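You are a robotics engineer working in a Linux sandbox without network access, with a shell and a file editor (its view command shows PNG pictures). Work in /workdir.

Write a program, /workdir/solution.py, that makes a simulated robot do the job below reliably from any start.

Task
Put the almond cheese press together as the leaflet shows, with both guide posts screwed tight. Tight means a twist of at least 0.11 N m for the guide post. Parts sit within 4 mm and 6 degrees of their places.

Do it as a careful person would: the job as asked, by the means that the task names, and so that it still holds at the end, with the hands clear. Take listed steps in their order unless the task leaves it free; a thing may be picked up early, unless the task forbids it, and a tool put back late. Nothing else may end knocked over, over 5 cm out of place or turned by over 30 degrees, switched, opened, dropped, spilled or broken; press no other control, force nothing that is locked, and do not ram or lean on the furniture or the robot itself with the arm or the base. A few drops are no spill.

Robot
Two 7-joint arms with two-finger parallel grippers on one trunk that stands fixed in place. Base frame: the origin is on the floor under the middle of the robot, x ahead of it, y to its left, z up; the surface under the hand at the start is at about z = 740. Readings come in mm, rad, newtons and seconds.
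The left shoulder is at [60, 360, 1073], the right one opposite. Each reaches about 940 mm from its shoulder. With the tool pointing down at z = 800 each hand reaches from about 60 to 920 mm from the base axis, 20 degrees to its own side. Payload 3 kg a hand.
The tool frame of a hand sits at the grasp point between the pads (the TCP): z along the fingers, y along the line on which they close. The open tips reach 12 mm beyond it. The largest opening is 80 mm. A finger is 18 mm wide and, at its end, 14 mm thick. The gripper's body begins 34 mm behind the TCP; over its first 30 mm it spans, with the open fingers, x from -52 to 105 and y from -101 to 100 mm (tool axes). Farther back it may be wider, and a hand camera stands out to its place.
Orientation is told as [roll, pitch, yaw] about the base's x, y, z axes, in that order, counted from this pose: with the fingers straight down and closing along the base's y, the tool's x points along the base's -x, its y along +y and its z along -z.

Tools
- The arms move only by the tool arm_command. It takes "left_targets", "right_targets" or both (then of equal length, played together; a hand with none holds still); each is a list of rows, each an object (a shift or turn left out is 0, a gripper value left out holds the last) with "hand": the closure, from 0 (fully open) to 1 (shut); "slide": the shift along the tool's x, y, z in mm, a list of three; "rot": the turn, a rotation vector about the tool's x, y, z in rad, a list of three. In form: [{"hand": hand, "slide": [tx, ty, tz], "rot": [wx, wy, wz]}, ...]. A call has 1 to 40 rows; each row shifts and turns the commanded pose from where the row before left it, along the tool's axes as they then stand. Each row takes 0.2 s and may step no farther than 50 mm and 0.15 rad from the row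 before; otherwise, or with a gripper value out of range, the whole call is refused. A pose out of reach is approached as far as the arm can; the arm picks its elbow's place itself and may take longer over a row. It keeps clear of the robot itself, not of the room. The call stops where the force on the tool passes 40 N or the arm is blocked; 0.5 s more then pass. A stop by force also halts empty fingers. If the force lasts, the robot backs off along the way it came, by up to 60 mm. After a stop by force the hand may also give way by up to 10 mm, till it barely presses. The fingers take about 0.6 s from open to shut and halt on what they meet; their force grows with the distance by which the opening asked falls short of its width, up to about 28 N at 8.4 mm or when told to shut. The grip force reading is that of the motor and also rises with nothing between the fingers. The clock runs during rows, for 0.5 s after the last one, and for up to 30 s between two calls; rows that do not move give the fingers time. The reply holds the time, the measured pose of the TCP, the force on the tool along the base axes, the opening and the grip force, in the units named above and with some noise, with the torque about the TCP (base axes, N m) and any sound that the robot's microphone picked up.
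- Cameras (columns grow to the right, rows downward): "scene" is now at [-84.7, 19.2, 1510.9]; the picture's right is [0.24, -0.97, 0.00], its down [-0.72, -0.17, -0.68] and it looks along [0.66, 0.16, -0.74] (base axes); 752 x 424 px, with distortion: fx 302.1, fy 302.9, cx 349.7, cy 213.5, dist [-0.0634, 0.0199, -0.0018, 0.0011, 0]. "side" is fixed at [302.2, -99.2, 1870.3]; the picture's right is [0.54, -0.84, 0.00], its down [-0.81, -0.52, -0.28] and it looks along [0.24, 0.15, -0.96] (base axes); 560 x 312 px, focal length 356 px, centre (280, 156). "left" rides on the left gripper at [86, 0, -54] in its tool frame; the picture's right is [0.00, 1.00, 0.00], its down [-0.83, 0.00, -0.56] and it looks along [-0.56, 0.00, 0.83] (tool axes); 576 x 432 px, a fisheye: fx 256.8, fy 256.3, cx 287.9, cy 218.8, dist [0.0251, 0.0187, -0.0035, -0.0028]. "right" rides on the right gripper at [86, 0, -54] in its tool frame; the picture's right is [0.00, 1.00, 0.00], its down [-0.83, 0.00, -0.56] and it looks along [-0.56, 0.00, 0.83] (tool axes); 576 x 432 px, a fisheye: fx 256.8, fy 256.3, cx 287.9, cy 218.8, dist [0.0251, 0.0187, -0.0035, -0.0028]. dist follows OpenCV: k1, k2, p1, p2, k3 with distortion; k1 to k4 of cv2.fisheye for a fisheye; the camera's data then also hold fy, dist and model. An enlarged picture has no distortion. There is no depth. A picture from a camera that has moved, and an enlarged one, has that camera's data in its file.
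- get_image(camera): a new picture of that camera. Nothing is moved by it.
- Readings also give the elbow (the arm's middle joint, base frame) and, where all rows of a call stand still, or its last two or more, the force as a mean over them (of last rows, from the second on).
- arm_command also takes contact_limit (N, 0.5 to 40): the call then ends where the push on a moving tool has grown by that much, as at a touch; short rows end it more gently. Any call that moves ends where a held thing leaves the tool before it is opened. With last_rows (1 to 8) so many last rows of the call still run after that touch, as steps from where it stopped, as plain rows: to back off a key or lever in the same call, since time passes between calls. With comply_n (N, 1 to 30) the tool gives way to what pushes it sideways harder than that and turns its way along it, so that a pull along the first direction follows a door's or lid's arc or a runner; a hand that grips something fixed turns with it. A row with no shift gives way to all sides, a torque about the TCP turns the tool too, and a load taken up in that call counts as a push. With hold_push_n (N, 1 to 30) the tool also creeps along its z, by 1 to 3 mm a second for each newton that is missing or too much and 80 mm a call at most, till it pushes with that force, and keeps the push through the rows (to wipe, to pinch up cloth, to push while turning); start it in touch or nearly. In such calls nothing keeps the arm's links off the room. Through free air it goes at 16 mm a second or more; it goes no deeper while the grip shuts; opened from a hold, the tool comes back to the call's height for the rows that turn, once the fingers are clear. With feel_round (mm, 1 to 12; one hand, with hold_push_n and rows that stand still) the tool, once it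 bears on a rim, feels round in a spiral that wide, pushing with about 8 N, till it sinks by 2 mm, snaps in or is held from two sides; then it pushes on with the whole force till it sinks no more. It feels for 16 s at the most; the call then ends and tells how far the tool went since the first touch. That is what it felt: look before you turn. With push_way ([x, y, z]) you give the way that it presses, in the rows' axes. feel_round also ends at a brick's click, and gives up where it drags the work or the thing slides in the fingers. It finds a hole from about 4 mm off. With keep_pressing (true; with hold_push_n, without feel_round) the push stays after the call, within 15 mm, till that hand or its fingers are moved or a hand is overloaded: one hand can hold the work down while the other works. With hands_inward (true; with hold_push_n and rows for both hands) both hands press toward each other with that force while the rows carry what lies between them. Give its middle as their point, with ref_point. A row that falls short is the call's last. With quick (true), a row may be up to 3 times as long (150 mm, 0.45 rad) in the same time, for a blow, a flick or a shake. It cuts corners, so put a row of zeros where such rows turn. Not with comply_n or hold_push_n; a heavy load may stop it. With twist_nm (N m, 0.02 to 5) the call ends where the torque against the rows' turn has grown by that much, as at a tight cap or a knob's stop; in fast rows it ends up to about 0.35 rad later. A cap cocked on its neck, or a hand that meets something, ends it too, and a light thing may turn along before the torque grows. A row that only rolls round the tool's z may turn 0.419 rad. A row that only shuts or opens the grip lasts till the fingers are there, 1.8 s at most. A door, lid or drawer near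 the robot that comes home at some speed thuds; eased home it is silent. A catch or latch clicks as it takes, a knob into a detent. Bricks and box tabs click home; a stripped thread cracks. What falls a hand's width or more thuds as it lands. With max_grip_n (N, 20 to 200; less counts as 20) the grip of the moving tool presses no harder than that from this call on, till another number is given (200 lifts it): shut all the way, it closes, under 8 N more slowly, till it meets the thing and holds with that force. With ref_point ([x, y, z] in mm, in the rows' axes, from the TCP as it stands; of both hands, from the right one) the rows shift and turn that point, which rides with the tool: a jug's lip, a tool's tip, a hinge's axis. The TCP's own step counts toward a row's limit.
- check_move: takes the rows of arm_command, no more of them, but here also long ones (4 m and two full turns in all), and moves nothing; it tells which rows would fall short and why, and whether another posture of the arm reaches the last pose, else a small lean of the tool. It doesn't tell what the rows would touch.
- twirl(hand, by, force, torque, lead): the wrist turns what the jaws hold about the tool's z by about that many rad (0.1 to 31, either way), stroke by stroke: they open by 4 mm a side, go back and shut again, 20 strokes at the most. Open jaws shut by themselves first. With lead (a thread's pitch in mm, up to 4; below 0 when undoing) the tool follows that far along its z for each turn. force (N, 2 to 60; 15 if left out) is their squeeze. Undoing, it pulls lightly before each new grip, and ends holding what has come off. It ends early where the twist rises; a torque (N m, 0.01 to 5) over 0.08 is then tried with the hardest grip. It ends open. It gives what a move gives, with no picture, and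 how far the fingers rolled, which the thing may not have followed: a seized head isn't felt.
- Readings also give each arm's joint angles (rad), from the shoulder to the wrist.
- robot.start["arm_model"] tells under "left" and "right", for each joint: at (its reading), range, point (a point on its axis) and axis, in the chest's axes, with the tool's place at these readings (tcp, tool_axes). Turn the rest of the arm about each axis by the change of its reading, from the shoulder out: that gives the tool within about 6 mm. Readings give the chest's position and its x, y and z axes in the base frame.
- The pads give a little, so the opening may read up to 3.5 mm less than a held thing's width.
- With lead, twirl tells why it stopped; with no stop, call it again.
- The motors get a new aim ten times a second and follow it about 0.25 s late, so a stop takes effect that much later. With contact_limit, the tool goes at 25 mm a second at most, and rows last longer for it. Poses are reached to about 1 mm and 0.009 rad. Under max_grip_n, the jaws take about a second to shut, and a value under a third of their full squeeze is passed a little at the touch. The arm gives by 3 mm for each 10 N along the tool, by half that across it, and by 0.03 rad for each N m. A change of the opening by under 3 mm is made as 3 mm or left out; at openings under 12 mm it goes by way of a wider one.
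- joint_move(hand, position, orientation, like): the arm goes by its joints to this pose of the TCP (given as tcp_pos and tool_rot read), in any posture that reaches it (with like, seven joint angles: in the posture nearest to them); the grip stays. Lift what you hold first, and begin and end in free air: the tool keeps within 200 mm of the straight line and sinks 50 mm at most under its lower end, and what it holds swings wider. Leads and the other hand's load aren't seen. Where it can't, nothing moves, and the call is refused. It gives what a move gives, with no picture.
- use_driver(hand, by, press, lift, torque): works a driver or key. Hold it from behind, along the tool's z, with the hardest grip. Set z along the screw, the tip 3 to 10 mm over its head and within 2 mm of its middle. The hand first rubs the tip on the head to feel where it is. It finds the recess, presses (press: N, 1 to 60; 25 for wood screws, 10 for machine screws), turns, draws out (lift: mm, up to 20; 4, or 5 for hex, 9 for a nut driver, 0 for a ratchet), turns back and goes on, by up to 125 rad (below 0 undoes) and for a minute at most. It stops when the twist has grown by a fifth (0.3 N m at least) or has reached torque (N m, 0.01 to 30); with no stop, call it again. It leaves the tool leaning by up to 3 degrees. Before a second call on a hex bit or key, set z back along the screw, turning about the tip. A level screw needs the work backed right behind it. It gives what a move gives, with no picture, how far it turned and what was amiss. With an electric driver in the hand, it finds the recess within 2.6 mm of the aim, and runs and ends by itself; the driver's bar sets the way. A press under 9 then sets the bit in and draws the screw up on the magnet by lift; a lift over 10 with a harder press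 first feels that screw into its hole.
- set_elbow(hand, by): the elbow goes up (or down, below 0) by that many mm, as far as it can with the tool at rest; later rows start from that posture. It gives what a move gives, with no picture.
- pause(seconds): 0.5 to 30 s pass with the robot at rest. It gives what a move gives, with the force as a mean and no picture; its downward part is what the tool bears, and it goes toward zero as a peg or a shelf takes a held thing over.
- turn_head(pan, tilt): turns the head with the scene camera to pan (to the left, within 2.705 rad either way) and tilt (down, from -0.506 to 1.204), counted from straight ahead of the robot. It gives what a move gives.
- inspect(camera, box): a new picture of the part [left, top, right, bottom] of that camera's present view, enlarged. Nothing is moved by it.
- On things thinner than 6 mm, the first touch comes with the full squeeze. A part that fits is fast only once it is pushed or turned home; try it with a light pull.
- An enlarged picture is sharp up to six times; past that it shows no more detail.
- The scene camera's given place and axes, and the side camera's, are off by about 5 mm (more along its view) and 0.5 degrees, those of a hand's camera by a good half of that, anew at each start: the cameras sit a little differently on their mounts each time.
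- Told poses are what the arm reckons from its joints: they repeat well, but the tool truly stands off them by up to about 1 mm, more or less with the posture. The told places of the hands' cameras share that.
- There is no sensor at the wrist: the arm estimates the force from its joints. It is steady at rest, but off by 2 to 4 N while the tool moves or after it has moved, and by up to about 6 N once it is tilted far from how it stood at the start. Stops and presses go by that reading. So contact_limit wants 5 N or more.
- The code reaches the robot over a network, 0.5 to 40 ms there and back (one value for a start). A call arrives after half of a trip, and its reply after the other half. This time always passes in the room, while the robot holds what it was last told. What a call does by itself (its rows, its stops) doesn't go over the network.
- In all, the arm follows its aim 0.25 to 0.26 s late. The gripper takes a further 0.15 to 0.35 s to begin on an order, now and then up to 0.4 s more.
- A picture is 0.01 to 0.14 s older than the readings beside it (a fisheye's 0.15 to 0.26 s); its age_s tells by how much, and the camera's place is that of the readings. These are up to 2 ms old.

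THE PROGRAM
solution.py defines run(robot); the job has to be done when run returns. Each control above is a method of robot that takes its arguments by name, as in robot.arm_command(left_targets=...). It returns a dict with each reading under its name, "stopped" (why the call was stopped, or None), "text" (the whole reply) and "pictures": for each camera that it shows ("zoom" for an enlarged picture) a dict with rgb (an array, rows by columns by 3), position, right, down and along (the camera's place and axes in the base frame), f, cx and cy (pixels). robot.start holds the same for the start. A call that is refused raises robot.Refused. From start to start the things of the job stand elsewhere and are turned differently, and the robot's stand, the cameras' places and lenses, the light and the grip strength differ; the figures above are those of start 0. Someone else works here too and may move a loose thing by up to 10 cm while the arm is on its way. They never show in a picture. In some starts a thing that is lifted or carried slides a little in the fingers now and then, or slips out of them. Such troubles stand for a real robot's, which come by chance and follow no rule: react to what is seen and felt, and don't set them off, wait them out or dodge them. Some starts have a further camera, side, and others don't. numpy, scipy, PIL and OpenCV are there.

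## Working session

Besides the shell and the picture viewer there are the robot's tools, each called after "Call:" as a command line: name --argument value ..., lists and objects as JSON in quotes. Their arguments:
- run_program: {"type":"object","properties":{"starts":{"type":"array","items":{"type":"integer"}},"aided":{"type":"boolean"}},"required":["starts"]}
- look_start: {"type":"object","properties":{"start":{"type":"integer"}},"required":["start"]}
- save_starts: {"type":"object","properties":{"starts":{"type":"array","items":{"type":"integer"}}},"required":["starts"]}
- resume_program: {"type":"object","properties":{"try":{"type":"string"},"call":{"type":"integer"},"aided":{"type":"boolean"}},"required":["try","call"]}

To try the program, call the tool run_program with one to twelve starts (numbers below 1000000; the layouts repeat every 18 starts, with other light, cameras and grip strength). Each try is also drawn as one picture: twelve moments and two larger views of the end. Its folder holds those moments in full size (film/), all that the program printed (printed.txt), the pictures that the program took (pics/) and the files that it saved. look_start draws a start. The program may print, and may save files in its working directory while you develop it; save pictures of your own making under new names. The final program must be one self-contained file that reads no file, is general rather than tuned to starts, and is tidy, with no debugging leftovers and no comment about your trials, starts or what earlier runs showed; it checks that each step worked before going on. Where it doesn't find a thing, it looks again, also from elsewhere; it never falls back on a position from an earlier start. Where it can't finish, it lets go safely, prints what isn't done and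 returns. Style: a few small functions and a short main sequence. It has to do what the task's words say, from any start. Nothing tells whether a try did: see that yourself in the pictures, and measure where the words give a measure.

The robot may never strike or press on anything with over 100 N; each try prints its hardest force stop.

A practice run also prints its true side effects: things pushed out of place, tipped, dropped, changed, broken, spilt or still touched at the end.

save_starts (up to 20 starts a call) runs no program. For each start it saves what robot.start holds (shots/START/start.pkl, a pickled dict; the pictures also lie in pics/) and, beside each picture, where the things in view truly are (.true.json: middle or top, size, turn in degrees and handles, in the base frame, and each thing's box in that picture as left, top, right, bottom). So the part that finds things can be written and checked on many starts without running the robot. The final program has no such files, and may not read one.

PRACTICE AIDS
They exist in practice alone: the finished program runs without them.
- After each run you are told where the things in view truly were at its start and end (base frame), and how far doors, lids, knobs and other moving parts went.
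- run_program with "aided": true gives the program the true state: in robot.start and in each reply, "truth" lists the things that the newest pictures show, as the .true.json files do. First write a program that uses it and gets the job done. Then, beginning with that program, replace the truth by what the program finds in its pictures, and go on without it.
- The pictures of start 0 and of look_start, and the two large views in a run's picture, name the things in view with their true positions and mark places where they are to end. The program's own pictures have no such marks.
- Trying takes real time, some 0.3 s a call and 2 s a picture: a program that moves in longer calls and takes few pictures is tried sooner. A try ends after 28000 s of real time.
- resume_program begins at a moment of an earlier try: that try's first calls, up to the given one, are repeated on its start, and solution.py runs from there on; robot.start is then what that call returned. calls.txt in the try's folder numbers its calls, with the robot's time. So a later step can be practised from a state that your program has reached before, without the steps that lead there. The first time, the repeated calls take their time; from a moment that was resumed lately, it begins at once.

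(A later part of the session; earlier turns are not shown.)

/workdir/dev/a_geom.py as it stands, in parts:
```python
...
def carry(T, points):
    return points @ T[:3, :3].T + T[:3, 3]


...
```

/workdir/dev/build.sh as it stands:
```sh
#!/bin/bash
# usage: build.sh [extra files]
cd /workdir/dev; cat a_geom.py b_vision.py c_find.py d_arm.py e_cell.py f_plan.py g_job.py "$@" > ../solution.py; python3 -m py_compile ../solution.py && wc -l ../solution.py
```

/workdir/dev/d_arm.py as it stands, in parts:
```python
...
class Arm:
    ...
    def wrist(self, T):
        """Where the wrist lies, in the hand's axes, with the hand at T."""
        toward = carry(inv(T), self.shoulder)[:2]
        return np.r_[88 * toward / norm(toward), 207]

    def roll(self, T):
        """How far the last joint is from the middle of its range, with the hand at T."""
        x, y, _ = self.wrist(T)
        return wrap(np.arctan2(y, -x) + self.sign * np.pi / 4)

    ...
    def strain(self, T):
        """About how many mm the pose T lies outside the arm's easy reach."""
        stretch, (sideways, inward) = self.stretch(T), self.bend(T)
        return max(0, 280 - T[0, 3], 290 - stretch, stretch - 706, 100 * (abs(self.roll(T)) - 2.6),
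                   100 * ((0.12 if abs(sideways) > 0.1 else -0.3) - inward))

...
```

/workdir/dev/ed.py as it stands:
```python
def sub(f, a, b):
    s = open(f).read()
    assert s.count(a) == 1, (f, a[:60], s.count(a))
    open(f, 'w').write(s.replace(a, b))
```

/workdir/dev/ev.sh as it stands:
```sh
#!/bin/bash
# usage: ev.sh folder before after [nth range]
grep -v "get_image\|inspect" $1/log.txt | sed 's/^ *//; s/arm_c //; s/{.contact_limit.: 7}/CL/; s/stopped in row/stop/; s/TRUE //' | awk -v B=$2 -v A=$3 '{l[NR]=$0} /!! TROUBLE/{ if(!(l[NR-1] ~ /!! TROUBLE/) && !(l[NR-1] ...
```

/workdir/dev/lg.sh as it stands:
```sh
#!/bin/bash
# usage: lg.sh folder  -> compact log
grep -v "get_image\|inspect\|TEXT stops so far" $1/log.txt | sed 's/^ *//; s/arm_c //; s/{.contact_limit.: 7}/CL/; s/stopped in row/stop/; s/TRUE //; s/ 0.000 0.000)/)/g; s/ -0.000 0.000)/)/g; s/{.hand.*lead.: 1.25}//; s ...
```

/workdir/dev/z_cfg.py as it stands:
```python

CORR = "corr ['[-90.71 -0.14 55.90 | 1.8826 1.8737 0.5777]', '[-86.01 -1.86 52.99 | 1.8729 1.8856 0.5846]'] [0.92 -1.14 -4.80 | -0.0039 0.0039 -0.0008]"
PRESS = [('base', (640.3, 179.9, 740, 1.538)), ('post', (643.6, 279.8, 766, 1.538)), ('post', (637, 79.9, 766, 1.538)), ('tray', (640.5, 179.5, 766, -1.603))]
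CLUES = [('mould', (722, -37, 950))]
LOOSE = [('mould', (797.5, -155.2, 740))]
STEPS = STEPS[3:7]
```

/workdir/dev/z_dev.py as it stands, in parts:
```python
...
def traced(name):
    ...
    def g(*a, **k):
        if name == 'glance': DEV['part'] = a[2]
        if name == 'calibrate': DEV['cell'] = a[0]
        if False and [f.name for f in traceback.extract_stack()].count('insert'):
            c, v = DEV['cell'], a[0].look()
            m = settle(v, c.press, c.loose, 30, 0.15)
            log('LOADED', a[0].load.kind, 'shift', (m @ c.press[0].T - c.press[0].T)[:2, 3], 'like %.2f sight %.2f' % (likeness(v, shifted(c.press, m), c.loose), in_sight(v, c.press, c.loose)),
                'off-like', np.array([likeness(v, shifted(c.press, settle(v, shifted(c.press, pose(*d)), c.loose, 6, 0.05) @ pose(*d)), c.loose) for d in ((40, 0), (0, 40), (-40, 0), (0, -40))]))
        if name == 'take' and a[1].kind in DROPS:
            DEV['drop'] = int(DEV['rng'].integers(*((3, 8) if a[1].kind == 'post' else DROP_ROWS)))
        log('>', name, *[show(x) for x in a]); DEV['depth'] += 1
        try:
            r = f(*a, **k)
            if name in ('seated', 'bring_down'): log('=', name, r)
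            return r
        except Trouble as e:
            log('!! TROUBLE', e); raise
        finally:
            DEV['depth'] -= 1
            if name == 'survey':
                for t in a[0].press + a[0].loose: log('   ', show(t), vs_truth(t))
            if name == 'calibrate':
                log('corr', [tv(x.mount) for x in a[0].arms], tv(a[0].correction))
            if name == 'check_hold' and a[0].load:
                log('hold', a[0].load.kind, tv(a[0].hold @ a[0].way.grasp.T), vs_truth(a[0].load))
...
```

Call:
resume_program --try "020_start117" --call 267 --aided true

```text
start 117: the program ran to its end; ended at 1073 s after 280 calls; force stops 0; side effects: none; picture: runs/021_start117/film.png
truly, at the start (base frame, mm): press base middle [647.0, 180.0, 759.0], turned -90.0 degrees; drip tray middle [632.0, 434.0, 752.0], turned -84.0 degrees; cheese mould middle [722.0, -37.0, 767.0], turned 175.0 degrees; follower middle [450.0, 255.0, 777.0], turned 37.0 degrees; iron weight middle [617.0, -20.0, 755.0], turned 153.0 degrees; cheese mould middle [798.0, -153.0, 767.0], turned 151.0 degrees; follower middle [662.0, -119.0, 777.0], turned 68.0 degrees; iron weight middle [442.0, 76.0, 755.0], turned -15.0 degrees; pressing board middle [791.0, 217.0, 761.0], turned -88.0 degrees; tie bar middle [550.0, 208.0, 748.0], turned -93.0 degrees; guide post middle [745.0, 465.0, 838.0], turned -89.0 degrees; guide post middle [746.0, 401.0, 838.0], turned -89.0 degrees; carrying knob middle [633.0, 630.0, 792.0], turned -90.0 degrees; peg block middle [746.0, 433.0, 754.0], turned -89.0 degrees
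truly, at the end (base frame, mm): press base middle [641.0, 179.0, 759.0], turned -92.0 degrees; drip tray middle [641.0, 179.0, 778.0], turned -91.0 degrees; cheese mould middle [640.0, 141.0, 797.0], turned -52.0 degrees; follower middle [642.0, 217.0, 811.0], turned 35.0 degrees; iron weight middle [617.0, -20.0, 755.0], turned 153.0 degrees; cheese mould middle [642.0, 217.0, 797.0], turned 147.0 degrees; follower middle [640.0, 141.0, 811.0], turned 67.0 degrees; iron weight middle [442.0, 76.0, 755.0], turned -15.0 degrees; pressing board middle [476.0, -150.0, 761.0], turned -90.0 degrees; tie bar middle [350.0, -100.0, 748.0], turned -90.0 degrees; guide post middle [638.0, 79.0, 851.0], turned -136.0 degrees; guide post middle [644.0, 279.0, 851.0], turned -91.0 degrees; teal stick lid middle [550.0, 730.0, 804.0], turned 0.0 degrees; yellow stick lid middle [593.0, 730.0, 804.0], turned 0.0 degrees; pink stick lid middle [636.0, 730.0, 804.0], turned 0.0 degrees; carrying knob middle [633.0, 630.0, 792.0], turned -90.0 degrees
Setback: the right hand fell short.
The press is together.
real 582 s cpu 73 s
```

```bash
cd /workdir/dev; ./lg.sh ../runs/021_start117 250 | grep -v "^#.* [lr] [0-9]* \|^> check_hold\|^fit\|^> glance\|^> release" | grep -v "^[a-z]*(" | cut -c1-260 | head -50; ./ev.sh ../runs/021_start117 16 8
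```

```text
> survey 
> find_press   
> hunt  mould
LOCATE hunt004 mould [722. -37.] 8s ('mould(836.3 -111.6 795.6 | -3.026 0.022 -3.142)', 'mid', array([ 836.92, -111.58,  768.14]), 'tilt 179', array([0.79, 0.78, 0.76, 0.7 , 0.82, 0.84])) [([837.0, -111.0, 767.0], 180, [740.0, 795.0]), ([798.0, -153.
> fit  mould 38
> set_aside  mould(836.3 -111.6 795.6 | -3.026 0.022 -3.142) (639.9 141.5 770.0 | -1.602)
> take  mould(836.3 -111.6 795.6 | -3.026 0.022 -3.142) Plan(40.32 right g(2.8 0.0 8.8 | 3.142 0.592 3.142) w58 from (836.3 -111.6 795.6 | -2.241 0.016 -3.126) to (350.0 200.0 769.0 | 0.000 -1.571 2.094))
hold mould [0.43 0.55 -4.10 | 0.0024 0.0638 0.0001] [837.0, -110.0] z[769.0, 824.0] yaw -55.0 tilt 180 err [-0.41  0.78]
> set_down  right (350.0 200.0 769.0 | 0.000 -1.571 2.094)
TEXT right hand out of reach, approached as far as the arm can: row 9 (row 9: the arm would meet the other arm; short by 25.0 mm and 0.07 rad)
TEXT right hand out of reach, approached as far as the arm can: row 1 (row 1: the arm would meet the other arm; short by 25.0 mm and 0.07 rad)
TEXT right hand out of reach, approached as far as the arm can: row 1 (row 1: the arm would meet the other arm; short by 25.0 mm and 0.07 rad)
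TEXT right hand out of reach, approached as far as the arm can: row 1 (row 1: the arm would meet the other arm; short by 25.0 mm and 0.07 rad)
!! TROUBLE the right hand fell short
!! TROUBLE the right hand fell short
!! TROUBLE the right hand fell short
> set_down  right (834.6 -112.8 795.6 | -2.289 0.016 -3.126)
hold mould [0.39 0.49 -4.11 | 0.0025 0.0636 0.0001] [835.0, -113.0] z[766.0, 825.0] yaw -55.0 tilt 176 err [-0.79  0.02]
> bring_down right (834.6 -112.8 795.6 | -2.289 0.016 -3.126) 0
= bring_down 2.374831555247056
> survey 
> find_press   
> fit  mould 38
> set_aside  mould(832.2 -113.8 795.6 | -2.355 0.016 -3.126) (639.4 141.5 770.0 | -1.603)
> take  mould(832.2 -113.8 795.6 | -2.355 0.016 -3.126) Plan(43.24 right g(2.8 0.0 8.8 | 3.142 0.592 3.142) w58 from (832.2 -113.8 795.6 | -2.355 0.016 -3.126) to (350.0 200.0 769.0 | 0.000 -1.571 2.094))
hold mould [-0.50 0.56 -0.85 | 0.0007 -0.0001 0.0000] [835.0, -112.0] z[770.0, 825.0] yaw -55.0 tilt 180 err [-1.05  0.24]
> set_down  right (350.0 200.0 769.0 | 0.000 -1.571 2.094)
TEXT right hand out of reach, approached as far as the arm can: row 1 (row 1: the arm would meet the other arm; short by 19.0 mm and 0.0 rad)
hold mould [0.34 0.83 -2.51 | 0.0048 0.0510 0.0002] [364.0, 177.0] z[761.0, 827.0] yaw 30.0 tilt 89 err [-13.85  21.77]
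> bring_down right (350.0 200.0 769.0 | 0.000 -1.571 2.094) 0
= bring_down -1.624516244976462
> set_aside  mould(336.2 193.7 769.0 | 0.000 -1.571 2.099) (639.4 141.5 770.0 | -1.603)
> take  mould(336.2 193.7 769.0 | 0.000 -1.571 2.099) Plan(13.45 left g(0.0 0.0 42.0 | 0.000 -0.750 0.000) w58 from (336.2 193.7 769.0 | 0.000 1.571 1.042) to (350.0 175.0 740.0 | -2.880))
hold mould [0.15 0.07 -0.22 | 0.0001 -0.0003 -0.0000] [350.0, 171.0] z[760.0, 837.0] yaw 31.0 tilt 90 err [-14.26  24.39]
> set_down  left (350.0 175.0 740.0 | -2.880)
hold mould [0.24 0.07 -0.26 | 0.0003 -0.0005 -0.0000] [350.0, 175.0] z[765.0, 820.0] yaw -50.0 tilt 0 err [-0.55 -0.  ]
> bring_down left (350.0 175.0 740.0 | -2.880) 0
= bring_down -0.7308364465515069
> sight  Plan(2.66 right g(0.0 0.0 42.0 | 0.000) w58 from (349.8 175.0 740.0 | 1.047) to (639.4 141.5 770.0 | 1.015)) tray(640.6 179.5 766.0 | -1.603) 25
> take  mould(349.8 175.0 740.0 | -2.880) Plan(2.66 right g(0.0 0.0 42.0 | 0.000) w58 from (349.8 175.0 740.0 | 1.047) to (640.1 140.8 770.0 | 1.018))
hold mould [-0.26 0.40 -0.85 | 0.0058 -0.0060 -0.0000] [351.0, 175.0] z[769.0, 825.0] yaw -50.0 tilt 0 err [-0.63  0.33]
> insert  right (640.1 140.8 770.0 | 1.018)
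hold mould [-0.26 0.39 -0.85 | 0.0063 -0.0060 -0.0000] [640.0, 141.0] z[814.0, 870.0] yaw -52.0 tilt 0 err [ 0.19 -0.3 ]
> bring_down right (640.1 140.8 770.0 | 1.018) 20
= bring_down -0.1490894775574816
> check_seat  right mould(640.7 142.0 769.9 | 1.017 -0.001 -0.001) (640.1 140.8 770.0 | 1.018)
> fit  mould -38
> sight  Plan(3.57 right g(0.0 0.0 42.0 | 0.000 -0.150 0.000) w58 from (795.9 -154.9 740.0 | 0.785) to (642.4 216.5 770.0 | 0.753)) tray(641.2 178.5 766.0 | -1.603) 25
> take  mould(795.9 -154.9 740.0 | 0.000) Plan(3.57 right g(0.0 0.0 42.0 | 0.000 -0.150 0.000) w58 from (795.9 -154.9 740.0 | 0.785) to (641.4 216.4 770.0 | 0.734))
hold mould [-0.17 0.31 -0.44 | -0.0011 0.0002 -0.0000] [796.0, -155.0] z[769.0, 824.0] yaw 150.0 tilt 0 err [-0.36 -0.09]
----- 1
#37 t743 r 4  [833.3, -114.2, 816.8] [-0.022, -0.607, 0.867] F [0.1, -1.1, -1.5] w 57.0 q [0.  1.  0.4] 
> check_hold right
fit7 mould(835.0 -111.6 825.2 | -2.287 0.015 -3.124) d [-1.24 0.12 -0.05 | -0.0001 0.0001 -0.0001] q 0.28 like 0.09 [837.0, -110.0] z[769.0, 824.0] yaw -55.0 tilt 180 err [-2.   -1.62]
fit8 mould(836.6 -109.2 822.4 | -2.287 -0.048 -3.126) d [0.34 0.54 -0.23 | -0.0019 -0.0112 -0.0015] q 0.47 like 0.37 [837.0, -110.0] z[769.0, 824.0] yaw -55.0 tilt 180 err [-0.41  0.78]
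hold mould [0.43 0.55 -4.10 | 0.0024 0.0638 0.0001] [837.0, -110.0] z[769.0, 824.0] yaw -55.0 tilt 180 err [-0.41  0.78]
> set_down  right (350.0 200.0 769.0 | 0.000 -1.571 2.094)
#40 t745 r 3  [832.9, -114.6, 889.5] [-0.022, -0.606, 0.867] F [0.0, -1.4, -1.9] w 57.0 q [0.  0.9 0.3] 
#41 t748 r 10  [513.3, -60.7, 890.6] [-0.009, 0.183, 1.503] F [1.7, -1.4, -1.5] w 57.0 q [0.4 0.3 0.2] 
#42 t750 r 9  [365.8, 173.9, 888.0] [-0.005, 0.86, 2.047] F [-0.7, 0.1, 0.2] w 57.0 q [1.1 0.8 0.2] 
TEXT right hand out of reach, approached as far as the arm can: row 9 (row 9: the arm would meet the other arm; short by 25.0 mm and 0.07 rad)
#43 t751 r 1  [366.2, 173.5, 888.0] [-0.004, 0.859, 2.047] F [0.2, 0.2, -0.5] w 57.0 q [1.1 0.8 0.2] 
TEXT right hand out of reach, approached as far as the arm can: row 1 (row 1: the arm would meet the other arm; short by 25.0 mm and 0.07 rad)
#44 t752 r 1  [366.2, 173.5, 888.0] [-0.004, 0.859, 2.047] F [0.1, 0.1, -0.6] w 57.0 q [1.1 0.8 0.2] 
TEXT right hand out of reach, approached as far as the arm can: row 1 (row 1: the arm would meet the other arm; short by 25.0 mm and 0.07 rad)
#45 t752 r 1  [366.2, 173.5, 888.0] [-0.004, 0.859, 2.047] F [0.1, 0.1, -0.5] w 57.0 q [1.1 0.8 0.2] 
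TEXT right hand out of reach, approached as far as the arm can: row 1 (row 1: the arm would meet the other arm; short by 25.0 mm and 0.07 rad)
!! TROUBLE the right hand fell short
!! TROUBLE the right hand fell short
!! TROUBLE the right hand fell short
> set_down  right (834.6 -112.8 795.6 | -2.289 0.016 -3.126)
#47 t755 r 1  [365.8, 173.7, 904.4] [-0.004, 0.859, 2.047] F [0.3, 0.7, -1.5] w 57.0 q [0.9 0.8 0.5] 
#48 t757 r 10  [551.0, -95.7, 904.6] [-0.014, 0.019, 1.403] F [1.1, -0.5, -0.5] w 57.0 q [-0.   0.3  0.6] 
#49 t760 r 9  [831.6, -117.7, 904.0] [-0.027, -0.667, 0.864] F [-0.9, -1.5, -1.8] w 57.0 q [-0.2  0.9  0.6] 
#50 t761 r 3  [831.3, -117.6, 815.4] [-0.021, -0.672, 0.862] F [1.8, -1.3, -1.6] w 57.0 q [-0.1  1.1  0.5] 
> check_hold right
```

```bash
cd /workdir/dev; python3 - <<'EOF'
from ed import sub
sub('d_arm.py', '''        return max(0, 280 - T[0, 3], 290 - stretch, stretch - 706, 100 * (abs(self.roll(T)) - 2.6),
''', '''        across = norm(carry(T, self.wrist(T)) - self.shoulder * [1, -1, 1])
        return max(0, 280 - T[0, 3], 290 - stretch, stretch - 706, 330 - across, 100 * (abs(self.roll(T)) - 2.6),
''')
sub('z_dev.py', "(3, 8) if a[1].kind == 'post'", "(4, 14) if a[1].kind == 'post'")
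EOF
echo "DROPS=['post']; STEPS=STEPS[:2]" > z_cfg.py; ./build.sh z_dev.py z_cfg.py
```

```text
1591 ../solution.py
```

Call:
run_program --starts '[100,101,102,103,104,105,106,107,109,110]' --aided true

```text
start 100: the program ran to its end; ended at 421 s after 174 calls; force stops 0; side effects: none; picture: runs/022_start100/film.png
truly, at the start (base frame, mm): press base middle [656.0, 162.0, 759.0], turned -90.0 degrees; drip tray middle [557.0, 451.0, 752.0], turned -177.0 degrees; cheese mould middle [409.0, -59.0, 767.0], turned 179.0 degrees; follower middle [846.0, -136.0, 777.0], turned -13.0 degrees; iron weight middle [724.0, -95.0, 755.0], turned 127.0 degrees; cheese mould middle [560.0, -187.0, 767.0], turned 142.0 degrees; follower middle [699.0, -216.0, 777.0], turned -155.0 degrees; iron weight middle [633.0, -71.0, 755.0], turned 176.0 degrees; pressing board middle [763.0, 190.0, 761.0], turned 88.0 degrees; tie bar middle [421.0, 209.0, 748.0], turned 103.0 degrees; guide post middle [747.0, 443.0, 838.0], turned -95.0 degrees; guide post middle [741.0, 380.0, 838.0], turned -95.0 degrees; peg block middle [744.0, 411.0, 754.0], turned -95.0 degrees; cheese press leaflet middle [924.0, 137.0, 873.0], turned -92.0 degrees; carrying knob middle [633.0, 580.0, 792.0], turned -90.0 degrees
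truly, at the end (base frame, mm): press base middle [656.0, 162.0, 759.0], turned -90.0 degrees; drip tray middle [557.0, 451.0, 752.0], turned -177.0 degrees; cheese mould middle [409.0, -59.0, 767.0], turned 179.0 degrees; follower middle [846.0, -136.0, 777.0], turned -13.0 degrees; iron weight middle [724.0, -95.0, 755.0], turned 127.0 degrees; cheese mould middle [560.0, -187.0, 767.0], turned 142.0 degrees; follower middle [699.0, -216.0, 777.0], turned -155.0 degrees; iron weight middle [633.0, -71.0, 755.0], turned 176.0 degrees; pressing board middle [351.0, 99.0, 761.0], turned 90.0 degrees; tie bar middle [421.0, 209.0, 748.0], turned 103.0 degrees; guide post middle [500.0, 24.0, 824.0], turned -134.0 degrees; guide post middle [786.0, 260.0, 750.0], turned -2.0 degrees; teal stick lid middle [551.0, 680.0, 804.0], turned 0.0 degrees; yellow stick lid middle [593.0, 680.0, 804.0], turned 0.0 degrees; pink stick lid middle [636.0, 680.0, 804.0], turned 0.0 degrees; carrying knob middle [633.0, 580.0, 792.0], turned -90.0 degrees
Setback: the left hand was stopped: DEV DROP: the held thing left the tool.
Setback: no hand can get at the post.
Setback: no hand can get at the post.
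Setback: no hand can get at the post.
Setback: no hand can get at the post.
Setback: no hand can get at the post.
Setback: no hand can get at the post.
Setback: no hand can get at the post.
Stopped: the setbacks did not end. Not done: post, post.
real 792 s cpu 289 s

start 101: the program ran to its end; ended at 686 s after 218 calls; force stops 0; side effects: none; picture: runs/022_start101/film.png
truly, at the start (base frame, mm): press base middle [709.0, 90.0, 759.0], turned -87.0 degrees; drip tray middle [541.0, 311.0, 752.0], turned 148.0 degrees; cheese mould middle [750.0, -302.0, 767.0], turned -87.0 degrees; follower middle [582.0, -131.0, 777.0], turned -86.0 degrees; iron weight middle [769.0, -105.0, 755.0], turned -85.0 degrees; cheese mould middle [546.0, -302.0, 767.0], turned -6.0 degrees; follower middle [459.0, 84.0, 777.0], turned -147.0 degrees; iron weight middle [832.0, -193.0, 755.0], turned -160.0 degrees; pressing board middle [832.0, 101.0, 761.0], turned -96.0 degrees; tie bar middle [588.0, 78.0, 748.0], turned -91.0 degrees; guide post middle [784.0, 356.0, 838.0], turned -61.0 degrees; guide post middle [815.0, 300.0, 838.0], turned -61.0 degrees; carrying knob middle [683.0, 530.0, 792.0], turned -90.0 degrees; peg block middle [799.0, 328.0, 754.0], turned -61.0 degrees
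truly, at the end (base frame, mm): press base middle [708.0, 90.0, 759.0], turned -87.0 degrees; drip tray middle [541.0, 311.0, 752.0], turned 148.0 degrees; cheese mould middle [750.0, -302.0, 767.0], turned -87.0 degrees; follower middle [582.0, -131.0, 777.0], turned -86.0 degrees; iron weight middle [769.0, -105.0, 755.0], turned -85.0 degrees; cheese mould middle [546.0, -302.0, 767.0], turned -6.0 degrees; follower middle [459.0, 84.0, 777.0], turned -147.0 degrees; iron weight middle [832.0, -193.0, 755.0], turned -160.0 degrees; pressing board middle [399.0, -126.0, 761.0], turned -90.0 degrees; tie bar middle [425.0, 249.0, 748.0], turned -30.0 degrees; guide post middle [713.0, -10.0, 851.0], turned -83.0 degrees; guide post middle [703.0, 189.0, 851.0], turned -70.0 degrees; teal stick lid middle [600.0, 630.0, 804.0], turned 0.0 degrees; yellow stick lid middle [643.0, 630.0, 804.0], turned 0.0 degrees
The press is together.
real 977 s cpu 41 s

start 102: the program ran to its end; ended at 550 s after 233 calls; force stops 0; side effects: none; picture: runs/022_start102/film.png
truly, at the start (base frame, mm): press base middle [704.0, 109.0, 759.0], turned -88.0 degrees; drip tray middle [537.0, 383.0, 752.0], turned 65.0 degrees; cheese mould middle [598.0, -141.0, 767.0], turned -140.0 degrees; follower middle [515.0, 92.0, 777.0], turned -87.0 degrees; iron weight middle [729.0, -213.0, 755.0], turned -79.0 degrees; cheese mould middle [525.0, -284.0, 767.0], turned -32.0 degrees; follower middle [756.0, -120.0, 777.0], turned 141.0 degrees; iron weight middle [810.0, -320.0, 755.0], turned 124.0 degrees; pressing board middle [819.0, 117.0, 761.0], turned -91.0 degrees; tie bar middle [607.0, 50.0, 748.0], turned -90.0 degrees; guide post middle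 [754.0, 353.0, 838.0], turned -83.0 degrees; guide post middle [761.0, 289.0, 838.0], turned -83.0 degrees; peg block middle [758.0, 321.0, 754.0], turned -83.0 degrees; carrying knob middle [683.0, 530.0, 792.0], turned -90.0 degrees
truly, at the end (base frame, mm): press base middle [696.0, 107.0, 759.0], turned -91.0 degrees; drip tray middle [537.0, 383.0, 752.0], turned 65.0 degrees; cheese mould middle [598.0, -141.0, 767.0], turned -140.0 degrees; follower middle [515.0, 92.0, 777.0], turned -87.0 degrees; iron weight middle [729.0, -213.0, 755.0], turned -79.0 degrees; cheese mould middle [525.0, -284.0, 767.0], turned -32.0 degrees; follower middle [756.0, -120.0, 777.0], turned 141.0 degrees; iron weight middle [810.0, -320.0, 755.0], turned 124.0 degrees; pressing board middle [376.0, 49.0, 761.0], turned -91.0 degrees; tie bar middle [425.0, 249.0, 748.0], turned -30.0 degrees; guide post middle [694.0, 7.0, 851.0], turned -115.0 degrees; guide post middle [697.0, 207.0, 851.0], turned -89.0 degrees; teal stick lid middle [600.0, 630.0, 804.0], turned 0.0 degrees; yellow stick lid middle [643.0, 630.0, 804.0], turned 0.0 degrees
The press is together.
real 854 s cpu 44 s

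start 103: the program ran to its end; ended at 672 s after 230 calls; force stops 0; side effects: none; picture: runs/022_start103/film.png
truly, at the start (base frame, mm): press base middle [703.0, 150.0, 759.0], turned -90.0 degrees; drip tray middle [539.0, 352.0, 752.0], turned -167.0 degrees; cheese mould middle [564.0, -194.0, 767.0], turned 85.0 degrees; follower middle [781.0, -119.0, 777.0], turned 52.0 degrees; iron weight middle [684.0, -229.0, 755.0], turned 139.0 degrees; cheese mould middle [665.0, -63.0, 767.0], turned -129.0 degrees; follower middle [524.0, 12.0, 777.0], turned -120.0 degrees; iron weight middle [898.0, -173.0, 755.0], turned 117.0 degrees; pressing board middle [812.0, 122.0, 761.0], turned -85.0 degrees; tie bar middle [495.0, 169.0, 748.0], turned -52.0 degrees; guide post middle [803.0, 385.0, 838.0], turned -94.0 degrees; guide post middle [799.0, 321.0, 838.0], turned -94.0 degrees; carrying knob middle [683.0, 580.0, 792.0], turned -90.0 degrees; teal stick lid middle [601.0, 680.0, 804.0], turned 0.0 degrees; yellow stick lid middle [643.0, 680.0, 804.0], turned 0.0 degrees; peg block middle [801.0, 353.0, 754.0], turned -94.0 degrees
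truly, at the end (base frame, mm): press base middle [701.0, 149.0, 759.0], turned -89.0 degrees; drip tray middle [539.0, 352.0, 752.0], turned -167.0 degrees; cheese mould middle [564.0, -194.0, 767.0], turned 85.0 degrees; follower middle [781.0, -119.0, 777.0], turned 52.0 degrees; iron weight middle [684.0, -229.0, 755.0], turned 139.0 degrees; cheese mould middle [665.0, -63.0, 767.0], turned -129.0 degrees; follower middle [524.0, 12.0, 777.0], turned -120.0 degrees; iron weight middle [898.0, -173.0, 755.0], turned 117.0 degrees; pressing board middle [351.0, 50.0, 761.0], turned -90.0 degrees; tie bar middle [495.0, 169.0, 748.0], turned -52.0 degrees; guide post middle [702.0, 49.0, 851.0], turned -115.0 degrees; guide post middle [700.0, 249.0, 851.0], turned -105.0 degrees; teal stick lid middle [601.0, 680.0, 804.0], turned 0.0 degrees; yellow stick lid middle [643.0, 680.0, 804.0], turned 0.0 degrees
Setback: the left hand was stopped: DEV DROP: the held thing left the tool.
The press is together.
real 979 s cpu 56 s

start 104: the program ran to its end; ended at 637 s after 287 calls; force stops 0; side effects: none; picture: runs/022_start104/film.png
truly, at the start (base frame, mm): press base middle [703.0, 168.0, 759.0], turned -91.0 degrees; drip tray middle [570.0, 399.0, 752.0], turned 101.0 degrees; cheese mould middle [532.0, 11.0, 767.0], turned -30.0 degrees; follower middle [432.0, -2.0, 777.0], turned 106.0 degrees; iron weight middle [785.0, -162.0, 755.0], turned 98.0 degrees; cheese mould middle [662.0, -95.0, 767.0], turned -62.0 degrees; follower middle [600.0, -237.0, 777.0], turned 14.0 degrees; iron weight middle [911.0, -208.0, 755.0], turned -125.0 degrees; pressing board middle [826.0, 91.0, 761.0], turned -95.0 degrees; tie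 bar middle [499.0, 201.0, 748.0], turned -31.0 degrees; guide post middle [798.0, 442.0, 838.0], turned -65.0 degrees; guide post middle [826.0, 384.0, 838.0], turned -65.0 degrees; peg block middle [812.0, 413.0, 754.0], turned -65.0 degrees; carrying knob middle [683.0, 580.0, 792.0], turned -90.0 degrees
truly, at the end (base frame, mm): press base middle [699.0, 167.0, 759.0], turned -93.0 degrees; drip tray middle [570.0, 400.0, 752.0], turned 101.0 degrees; cheese mould middle [532.0, 11.0, 767.0], turned -30.0 degrees; follower middle [432.0, -2.0, 777.0], turned 106.0 degrees; iron weight middle [785.0, -162.0, 755.0], turned 98.0 degrees; cheese mould middle [662.0, -95.0, 767.0], turned -62.0 degrees; follower middle [600.0, -237.0, 777.0], turned 14.0 degrees; iron weight middle [911.0, -208.0, 755.0], turned -125.0 degrees; pressing board middle [451.0, -200.0, 761.0], turned -120.0 degrees; tie bar middle [499.0, 201.0, 748.0], turned -31.0 degrees; guide post middle [704.0, 267.0, 851.0], turned -79.0 degrees; guide post middle [694.0, 67.0, 851.0], turned 11.0 degrees; teal stick lid middle [600.0, 680.0, 804.0], turned 0.0 degrees; yellow stick lid middle [643.0, 680.0, 804.0], turned 0.0 degrees
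Setback: the left hand was stopped: DEV DROP: the held thing left the tool.
Setback: the post slipped out of the fingers.
The press is together.
real 927 s cpu 61 s

start 105: the program ran to its end; ended at 520 s after 191 calls; force stops 0; side effects: none; picture: runs/022_start105/film.png
truly, at the start (base frame, mm): press base middle [699.0, 162.0, 759.0], turned -94.0 degrees; drip tray middle [562.0, 421.0, 752.0], turned 38.0 degrees; cheese mould middle [708.0, -77.0, 767.0], turned -151.0 degrees; follower middle [546.0, -117.0, 777.0], turned 74.0 degrees; iron weight middle [824.0, -214.0, 755.0], turned 42.0 degrees; cheese mould middle [579.0, -13.0, 767.0], turned -9.0 degrees; follower middle [650.0, -258.0, 777.0], turned -67.0 degrees; iron weight middle [816.0, -77.0, 755.0], turned -43.0 degrees; pressing board middle [810.0, 119.0, 761.0], turned -91.0 degrees; tie bar middle [487.0, 153.0, 748.0], turned -107.0 degrees; guide post middle [783.0, 421.0, 838.0], turned -97.0 degrees; guide post middle [776.0, 358.0, 838.0], turned -97.0 degrees; peg block middle [779.0, 389.0, 754.0], turned -97.0 degrees; carrying knob middle [683.0, 580.0, 792.0], turned -90.0 degrees
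truly, at the end (base frame, mm): press base middle [692.0, 161.0, 759.0], turned -99.0 degrees; drip tray middle [562.0, 421.0, 752.0], turned 38.0 degrees; cheese mould middle [708.0, -77.0, 767.0], turned -151.0 degrees; follower middle [546.0, -117.0, 777.0], turned 74.0 degrees; iron weight middle [824.0, -214.0, 755.0], turned 42.0 degrees; cheese mould middle [579.0, -13.0, 767.0], turned -9.0 degrees; follower middle [650.0, -258.0, 777.0], turned -67.0 degrees; iron weight middle [816.0, -77.0, 755.0], turned -43.0 degrees; pressing board middle [351.0, -100.0, 761.0], turned -90.0 degrees; tie bar middle [487.0, 153.0, 748.0], turned -107.0 degrees; guide post middle [676.0, 62.0, 851.0], turned -128.0 degrees; guide post middle [707.0, 260.0, 851.0], turned -82.0 degrees; teal stick lid middle [600.0, 680.0, 804.0], turned 0.0 degrees; yellow stick lid middle [643.0, 680.0, 804.0], turned 0.0 degrees
The press is together.
real 805 s cpu 42 s

start 106: the program ran to its end; ended at 510 s after 204 calls; force stops 0; side effects: none; picture: runs/022_start106/film.png
truly, at the start (base frame, mm): press base middle [658.0, 206.0, 759.0], turned -94.0 degrees; drip tray middle [408.0, 390.0, 752.0], turned -98.0 degrees; cheese mould middle [645.0, 11.0, 767.0], turned -53.0 degrees; follower middle [394.0, 76.0, 777.0], turned 148.0 degrees; iron weight middle [582.0, -226.0, 755.0], turned -26.0 degrees; cheese mould middle [869.0, -181.0, 767.0], turned 90.0 degrees; follower middle [827.0, -55.0, 777.0], turned 171.0 degrees; iron weight middle [694.0, -86.0, 755.0], turned -60.0 degrees; pressing board middle [789.0, 224.0, 761.0], turned -91.0 degrees; tie bar middle [421.0, 182.0, 748.0], turned 8.0 degrees; guide post middle [667.0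, 500.0, 838.0], turned -115.0 degrees; guide post middle [640.0, 443.0, 838.0], turned -115.0 degrees; peg block middle [654.0, 472.0, 754.0], turned -115.0 degrees; carrying knob middle [633.0, 630.0, 792.0], turned -90.0 degrees; cheese press leaflet middle [931.0, 228.0, 873.0], turned -90.0 degrees; yellow stick lid middle [593.0, 730.0, 804.0], turned 0.0 degrees
truly, at the end (base frame, mm): press base middle [657.0, 207.0, 759.0], turned -94.0 degrees; drip tray middle [408.0, 390.0, 752.0], turned -98.0 degrees; cheese mould middle [645.0, 11.0, 767.0], turned -53.0 degrees; follower middle [394.0, 76.0, 777.0], turned 148.0 degrees; iron weight middle [582.0, -226.0, 755.0], turned -26.0 degrees; cheese mould middle [869.0, -181.0, 767.0], turned 90.0 degrees; follower middle [827.0, -55.0, 777.0], turned 171.0 degrees; iron weight middle [694.0, -86.0, 755.0], turned -60.0 degrees; pressing board middle [449.0, -75.0, 761.0], turned -120.0 degrees; tie bar middle [421.0, 182.0, 748.0], turned 8.0 degrees; guide post middle [650.0, 107.0, 851.0], turned -151.0 degrees; guide post middle [665.0, 306.0, 851.0], turned -82.0 degrees; teal stick lid middle [551.0, 730.0, 804.0], turned 0.0 degrees; yellow stick lid middle [593.0, 730.0, 804.0], turned 0.0 degrees; pink stick lid middle [636.0, 730.0, 804.0], turned 0.0 degrees; carrying knob middle [633.0, 630.0, 792.0], turned -90.0 degrees
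Setback: the left hand was stopped: DEV DROP: the held thing left the tool.
The press is together.
real 751 s cpu 52 s

start 107: the program ran to its end; ended at 525 s after 208 calls; force stops 0; side effects: none; picture: runs/022_start107/film.png
truly, at the start (base frame, mm): press base middle [658.0, 163.0, 759.0], turned -92.0 degrees; drip tray middle [459.0, 384.0, 752.0], turned -122.0 degrees; cheese mould middle [702.0, -114.0, 767.0], turned -178.0 degrees; follower middle [665.0, -31.0, 777.0], turned 145.0 degrees; iron weight middle [640.0, -219.0, 755.0], turned 101.0 degrees; cheese mould middle [510.0, -27.0, 767.0], turned -25.0 degrees; follower middle [524.0, -154.0, 777.0], turned 4.0 degrees; iron weight middle [821.0, -127.0, 755.0], turned -38.0 degrees; pressing board middle [773.0, 150.0, 761.0], turned -90.0 degrees; tie bar middle [422.0, 161.0, 748.0], turned 31.0 degrees; guide post middle [638.0, 457.0, 838.0], turned -82.0 degrees; guide post middle [648.0, 393.0, 838.0], turned -82.0 degrees; peg block middle [643.0, 425.0, 754.0], turned -82.0 degrees; carrying knob middle [633.0, 580.0, 792.0], turned -90.0 degrees; cheese press leaflet middle [923.0, 182.0, 873.0], turned -87.0 degrees; yellow stick lid middle [593.0, 680.0, 804.0], turned 0.0 degrees
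truly, at the end (base frame, mm): press base middle [655.0, 163.0, 759.0], turned -93.0 degrees; drip tray middle [459.0, 384.0, 752.0], turned -122.0 degrees; cheese mould middle [702.0, -114.0, 767.0], turned -178.0 degrees; follower middle [665.0, -31.0, 777.0], turned 145.0 degrees; iron weight middle [640.0, -219.0, 755.0], turned 101.0 degrees; cheese mould middle [510.0, -27.0, 767.0], turned -25.0 degrees; follower middle [524.0, -154.0, 777.0], turned 4.0 degrees; iron weight middle [821.0, -127.0, 755.0], turned -38.0 degrees; pressing board middle [375.0, -100.0, 761.0], turned -90.0 degrees; tie bar middle [422.0, 161.0, 748.0], turned 31.0 degrees; guide post middle [649.0, 63.0, 851.0], turned -120.0 degrees; guide post middle [660.0, 263.0, 851.0], turned -76.0 degrees; teal stick lid middle [551.0, 680.0, 804.0], turned 0.0 degrees; yellow stick lid middle [593.0, 680.0, 804.0], turned 0.0 degrees; pink stick lid middle [636.0, 680.0, 804.0], turned 0.0 degrees; carrying knob middle [633.0, 580.0, 792.0], turned -90.0 degrees
Setback: the left hand was stopped: DEV DROP: the held thing left the tool.
The press is together.
real 802 s cpu 55 s

start 109: the program ran to its end; ended at 701 s after 200 calls; force stops 0; side effects: none; picture: runs/022_start109/film.png
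truly, at the start (base frame, mm): press base middle [654.0, 126.0, 759.0], turned -85.0 degrees; drip tray middle [449.0, 379.0, 752.0], turned 0.0 degrees; cheese mould middle [438.0, -95.0, 767.0], turned 32.0 degrees; follower middle [926.0, -193.0, 777.0], turned -93.0 degrees; iron weight middle [490.0, 7.0, 755.0], turned 155.0 degrees; cheese mould middle [606.0, -78.0, 767.0], turned -162.0 degrees; follower middle [701.0, -225.0, 777.0], turned 148.0 degrees; iron weight middle [719.0, -67.0, 755.0], turned 102.0 degrees; pressing board middle [774.0, 147.0, 761.0], turned -90.0 degrees; tie bar middle [479.0, 175.0, 748.0], turned -59.0 degrees; guide post middle [685.0, 429.0, 838.0], turned -80.0 degrees; guide post middle [696.0, 366.0, 838.0], turned -80.0 degrees; peg block middle [690.0, 397.0, 754.0], turned -80.0 degrees; cheese press leaflet middle [920.0, 140.0, 873.0], turned -89.0 degrees; carrying knob middle [633.0, 580.0, 792.0], turned -90.0 degrees
truly, at the end (base frame, mm): press base middle [651.0, 125.0, 759.0], turned -85.0 degrees; drip tray middle [449.0, 379.0, 752.0], turned 0.0 degrees; cheese mould middle [438.0, -95.0, 767.0], turned 32.0 degrees; follower middle [926.0, -193.0, 777.0], turned -93.0 degrees; iron weight middle [490.0, 7.0, 755.0], turned 155.0 degrees; cheese mould middle [606.0, -78.0, 767.0], turned -162.0 degrees; follower middle [701.0, -225.0, 777.0], turned 148.0 degrees; iron weight middle [719.0, -67.0, 755.0], turned 102.0 degrees; pressing board middle [351.0, 74.0, 761.0], turned -90.0 degrees; tie bar middle [479.0, 175.0, 748.0], turned -59.0 degrees; guide post middle [660.0, 25.0, 851.0], turned -113.0 degrees; guide post middle [643.0, 225.0, 851.0], turned -83.0 degrees; teal stick lid middle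 [550.0, 680.0, 804.0], turned 0.0 degrees; yellow stick lid middle [593.0, 680.0, 804.0], turned 0.0 degrees; pink stick lid middle [636.0, 680.0, 804.0], turned 0.0 degrees; carrying knob middle [633.0, 580.0, 792.0], turned -90.0 degrees
The press is together.
real 1056 s cpu 42 s

start 110: the program ran to its end; ended at 522 s after 193 calls; force stops 0; side effects: none; picture: runs/022_start110/film.png
truly, at the start (base frame, mm): press base middle [696.0, 92.0, 759.0], turned -87.0 degrees; drip tray middle [613.0, 336.0, 752.0], turned 91.0 degrees; cheese mould middle [545.0, 104.0, 767.0], turned -144.0 degrees; follower middle [552.0, -264.0, 777.0], turned 117.0 degrees; iron weight middle [830.0, -104.0, 755.0], turned -99.0 degrees; cheese mould middle [722.0, -126.0, 767.0], turned -141.0 degrees; follower middle [606.0, -141.0, 777.0], turned -95.0 degrees; iron weight middle [763.0, -220.0, 755.0], turned -128.0 degrees; pressing board middle [831.0, 122.0, 761.0], turned -92.0 degrees; tie bar middle [475.0, -74.0, 748.0], turned 112.0 degrees; guide post middle [755.0, 355.0, 838.0], turned -58.0 degrees; guide post middle [789.0, 301.0, 838.0], turned -58.0 degrees; peg block middle [772.0, 328.0, 754.0], turned -58.0 degrees; cheese press leaflet middle [977.0, 109.0, 873.0], turned -89.0 degrees; carrying knob middle [683.0, 530.0, 792.0], turned -90.0 degrees
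truly, at the end (base frame, mm): press base middle [690.0, 93.0, 759.0], turned -90.0 degrees; drip tray middle [613.0, 336.0, 752.0], turned 91.0 degrees; cheese mould middle [545.0, 104.0, 767.0], turned -144.0 degrees; follower middle [552.0, -264.0, 777.0], turned 117.0 degrees; iron weight middle [830.0, -104.0, 755.0], turned -99.0 degrees; cheese mould middle [722.0, -126.0, 767.0], turned -141.0 degrees; follower middle [606.0, -141.0, 777.0], turned -95.0 degrees; iron weight middle [763.0, -220.0, 755.0], turned -128.0 degrees; pressing board middle [350.0, -175.0, 761.0], turned 89.0 degrees; tie bar middle [475.0, -74.0, 748.0], turned 112.0 degrees; guide post middle [690.0, -7.0, 851.0], turned -88.0 degrees; guide post middle [690.0, 193.0, 851.0], turned -73.0 degrees; teal stick lid middle [600.0, 630.0, 804.0], turned 0.0 degrees; yellow stick lid middle [643.0, 630.0, 804.0], turned 0.0 degrees
The press is together.
real 806 s cpu 41 s
```

```bash
cd /workdir/dev; for s in 100 101 102 103 104 105 106 107 109 110; do echo "== $s"; ./lg.sh ../runs/022_start$s 330 | grep "DROP\|LOCATE\|> set_aside\|> take  post\|TROUBLE" | uniq | sed 's/array.*)) / /' | cut -c1-250 | head -12; done
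```

```text
== 100
> set_aside  board(761.3 190.1 740.0 | 1.544) (655.6 162.6 849.0 | 1.580)
> take  post(740.5 381.1 754.0 | 1.471) Plan(0.02 left g(0.0 0.0 143.0 | 0.000) w20 from (740.5 381.1 754.0 | -1.147) to (654.9 262.0 771.0 | -1.038))
#104 t150 l 5  [689.2, 309.3, 939.0] [-0.002, 0.003, -1.084] F [-1.3, -0.3, -0.4] w 0.0 q [ 0.3  0.4 -0.2] DEV DROP: the held thing left the tool
!! TROUBLE the left hand was stopped: DEV DROP: the held thing left the tool
LOCATE hunt039 post [688.96 309.41] 11s ('post(789.2 345.7 750.0 | -1.603 1.566 0.000)', 'mid',  [([747.0, 443.0, 838.0], 0, [754.0, 923.0]), ([786.0, 260.0, 750.0], 90, [740.0, 761.0])]
> set_aside  post(789.2 345.7 750.0 | -1.603 1.566 0.000) (655.0 262.5 771.0 | 1.579)
> take  post(744.5 444.2 754.0 | 1.471) Plan(0.42 left g(0.0 0.0 143.0 | 0.000) w20 from (744.5 444.2 754.0 | -0.623) to (500.0 25.0 740.0 | -1.309))
> set_aside  post(788.1 345.7 750.0 | -1.607 1.566 -0.000) (655.0 262.5 771.0 | 1.579)
!! TROUBLE no hand can get at the post
> set_aside  post(788.6 346.6 750.0 | -1.600 1.566 -0.000) (654.8 262.5 771.0 | 1.579)
!! TROUBLE no hand can get at the post
> set_aside  post(789.3 346.0 750.0 | -1.610 1.566 -0.000) (655.2 262.4 771.0 | 1.578)
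== 101
> set_aside  board(832.1 102.0 740.0 | 1.464) (709.7 90.8 849.0 | 1.622)
> set_aside  bar(590.5 77.9 740.0 | 1.544) (709.7 90.8 917.0 | 1.622)
> take  post(815.7 301.3 754.0 | 2.071) Plan(0.00 left g(0.0 0.0 143.0 | 0.000) w20 from (815.7 301.3 754.0 | -0.809) to (704.6 191.7 771.0 | -0.998))
#137 t186 l 3  [704.1, 192.2, 926.8] [-0.005, 0.0, -1.002] F [0.0, 0.9, 2.1] w 18.7 q [-0.2  0.6  0.5] DEV DROP: the held thing left the tool
> take  post(783.9 358.7 754.0 | 2.071) Plan(0.00 left g(0.0 0.0 143.0 | 0.000) w20 from (783.9 358.7 754.0 | -0.809) to (716.1 -7.5 771.0 | -1.262))
== 102
> set_aside  board(818.5 117.8 740.0 | 1.561) (703.4 109.3 849.0 | 1.611)
> set_aside  bar(607.2 50.2 740.0 | 1.573) (703.4 109.3 917.0 | 1.611)
> take  post(762.3 294.1 754.0 | 1.684) Plan(0.00 left g(0.0 0.0 143.0 | 0.000) w20 from (762.3 294.1 754.0 | -0.934) to (699.8 209.4 771.0 | -1.008))
#143 t193 l 7 CL [700.2, 209.5, 916.1] [0.004, -0.004, -1.011] F [-1.8, 0.8, 1.6] w 19.0 q [0.  0.5 0.2] DEV DROP: the held thing left the tool
> take  post(752.9 353.6 754.0 | 1.684) Plan(0.00 left g(0.0 0.0 143.0 | 0.000) w20 from (752.9 353.6 754.0 | -0.672) to (694.7 9.2 771.0 | -1.331))
== 103
> set_aside  board(810.2 119.5 740.0 | 1.654) (702.0 148.5 849.0 | 1.565)
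> take  post(800.5 322.8 754.0 | 1.482) Plan(0.01 left g(0.0 0.0 143.0 | 0.000) w20 from (800.5 322.8 754.0 | -1.136) to (702.7 249.7 771.0 | -1.052))
#107 t154 l 4  [700.9, 252.5, 948.6] [0.005, 0.01, -1.054] F [-1.0, 0.1, 0.2] w 0.0 q [-0.   0.4  0.2] DEV DROP: the held thing left the tool
!! TROUBLE the left hand was stopped: DEV DROP: the held thing left the tool
LOCATE hunt039 post [702.7  249.89] 12s ('post(754.4 286.5 740.0 | -0.275)', 'mid',  [([803.0, 385.0, 838.0], 0, [754.0, 923.0]), ([755.0, 289.0, 824.0], 0, [740.0, 909.0])]
> take  post(754.4 286.5 740.0 | -0.275) Plan(0.02 left g(0.0 0.0 143.0 | 0.000) w20 from (754.4 286.5 740.0 | -1.060) to (702.6 249.7 771.0 | -1.315))
> take  post(801.1 384.0 754.0 | 1.482) Plan(0.00 left g(0.0 0.0 143.0 | 0.000) w20 from (801.1 384.0 754.0 | -0.874) to (702.0 50.5 771.0 | -1.301))
== 104
> set_aside  board(824.2 89.4 740.0 | 1.475) (702.0 167.9 849.0 | 1.541)
> take  post(825.6 383.8 754.0 | 2.005) Plan(0.00 left g(0.0 0.0 143.0 | 0.000) w20 from (825.6 383.8 754.0 | -0.875) to (704.9 268.1 771.0 | -0.815))
#105 t157 l 5  [703.7, 269.9, 947.2] [0.002, -0.002, -0.82] F [1.8, 1.7, -0.6] w 0.0 q [0.  0.4 0.1] DEV DROP: the held thing left the tool
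!! TROUBLE the left hand was stopped: DEV DROP: the held thing left the tool
LOCATE hunt039 post [705.4  269.78] 11s ('post(655.3 351.8 750.4 | 0.809 1.568 3.142)', 'mid',  [([798.0, 442.0, 838.0], 0, [754.0, 923.0]), ([597.0, 290.0, 750.0], 90, [736.0, 764.0])]
> set_aside  post(655.3 351.8 750.4 | 0.809 1.568 3.142) (704.8 268.0 771.0 | 1.541)
> take  post(655.3 351.8 750.4 | 0.809 1.568 3.142) Plan(16.48 right g(-7.8 0.0 149.2 | 0.000 -0.900 0.000) w20 from (655.3 351.8 750.4 | 0.809 1.568 3.142) to (450.0 100.0 740.0 | 2.094))
> take  post(798.7 442.1 754.0 | 2.000) Plan(0.02 left g(0.0 0.0 143.0 | 0.000) w20 from (798.7 442.1 754.0 | -0.618) to (705.4 268.0 771.0 | -1.337))
!! TROUBLE the post slipped out of the fingers
> take  post(797.5 442.2 754.0 | 2.002) Plan(0.04 left g(0.0 0.0 143.0 | 0.000) w20 from (797.5 442.2 754.0 | -1.140) to (705.3 267.8 771.0 | -1.339))
> take  post(448.6 99.4 740.0 | 2.094) Plan(0.00 left g(0.0 0.0 143.0 | 0.000) w20 from (448.6 99.4 740.0 | -1.309) to (698.7 69.4 771.0 | -1.085))
== 105
> set_aside  board(809.1 118.9 740.0 | 1.557) (699.3 162.3 849.0 | 1.506)
> take  post(775.1 357.9 754.0 | 1.445) Plan(0.02 left g(0.0 0.0 143.0 | 0.000) w20 from (775.1 357.9 754.0 | -1.173) to (705.7 262.1 771.0 | -0.851))
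#112 t160 l 3  [706.2, 261.2, 926.1] [-0.002, 0.002, -0.85] F [1.6, -1.0, -1.2] w 18.9 q [0.  0.5 0.1] DEV DROP: the held thing left the tool
> take  post(782.3 421.9 754.0 | 1.445) Plan(0.00 left g(0.0 0.0 143.0 | 0.000) w20 from (782.3 421.9 754.0 | -0.650) to (680.5 63.8 771.0 | -1.180))
== 106
> set_aside  board(789.0 223.4 740.0 | 1.552) (659.7 206.4 849.0 | 1.498)
> take  post(641.7 443.4 754.0 | 1.128) Plan(0.07 left g(0.0 0.0 143.0 | 0.000) w20 from (641.7 443.4 754.0 | -1.490) to (666.4 306.6 771.0 | -0.858))
#104 t148 l 5  [666.2, 306.8, 947.3] [0.005, 0.0, -0.861] F [-1.2, 0.0, 1.4] w 10.6 q [ 0.2  0.3 -0.1] DEV DROP: the held thing left the tool
!! TROUBLE the left hand was stopped: DEV DROP: the held thing left the tool
LOCATE hunt039 post [666.5  307.08] 12s ('post(666.3 305.9 770.8 | 1.534)', 'mid',  [([667.0, 500.0, 838.0], 0, [754.0, 923.0]), ([665.0, 306.0, 856.0], 0, [771.0, 940.0])]
> take  post(669.2 501.5 754.0 | 1.128) Plan(0.00 left g(0.0 0.0 143.0 | 0.000) w20 from (669.2 501.5 754.0 | -0.443) to (652.0 108.5 771.0 | -1.118))
== 107
> set_aside  board(773.3 148.3 740.0 | 1.579) (657.4 161.9 849.0 | 1.537)
> take  post(646.8 393.1 754.0 | 1.701) Plan(0.01 left g(0.0 0.0 143.0 | 0.000) w20 from (646.8 393.1 754.0 | -0.917) to (660.7 262.7 771.0 | -0.820))
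#111 t156 l 1  [660.1, 262.8, 936.1] [0.005, 0.0, -0.822] F [0.0, -2.0, 0.2] w 11.2 q [0.  0.3 0.1] DEV DROP: the held thing left the tool
!! TROUBLE the left hand was stopped: DEV DROP: the held thing left the tool
LOCATE hunt041 post [660.51 262.68] 12s ('post(661.1 261.9 770.7 | -2.734)', 'mid',  [([638.0, 457.0, 838.0], 0, [754.0, 923.0]), ([661.0, 263.0, 856.0], 0, [771.0, 940.0])]
> take  post(638.7 457.6 754.0 | 1.715) Plan(0.00 left g(0.0 0.0 143.0 | 0.000) w20 from (638.7 457.6 754.0 | -0.641) to (654.5 63.8 771.0 | -1.339))
== 109
> set_aside  board(772.9 147.7 740.0 | 1.573) (653.5 126.2 849.0 | 1.654)
> take  post(693.6 366.5 754.0 | 1.740) Plan(0.00 left g(0.0 0.0 143.0 | 0.000) w20 from (693.6 366.5 754.0 | -0.878) to (645.7 226.0 771.0 | -0.967))
#114 t161 l 3  [645.9, 225.4, 925.1] [0.005, -0.002, -0.971] F [0.0, 1.8, 0.9] w 19.0 q [0.1 0.3 0.1] DEV DROP: the held thing left the tool
> take  post(683.3 429.3 754.0 | 1.740) Plan(0.00 left g(0.0 0.0 143.0 | 0.000) w20 from (683.3 429.3 754.0 | -0.616) to (660.9 27.8 771.0 | -1.228))
== 110
> set_aside  board(830.7 122.5 740.0 | 1.539) (696.6 92.4 849.0 | 1.624)
> take  post(790.7 305.3 754.0 | 2.126) Plan(0.00 left g(0.0 0.0 143.0 | 0.000) w20 from (790.7 305.3 754.0 | -0.754) to (691.0 191.9 771.0 | -0.994))
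#115 t162 l 6 CL [691.3, 191.5, 917.0] [0.0, 0.003, -0.996] F [-1.0, 1.1, 0.9] w 19.2 q [-0.1  0.5  0.4] DEV DROP: the held thing left the tool
> take  post(754.3 355.8 754.0 | 2.126) Plan(0.00 left g(0.0 0.0 143.0 | 0.000) w20 from (754.3 355.8 754.0 | -0.754) to (691.8 -5.8 771.0 | -1.299))
```

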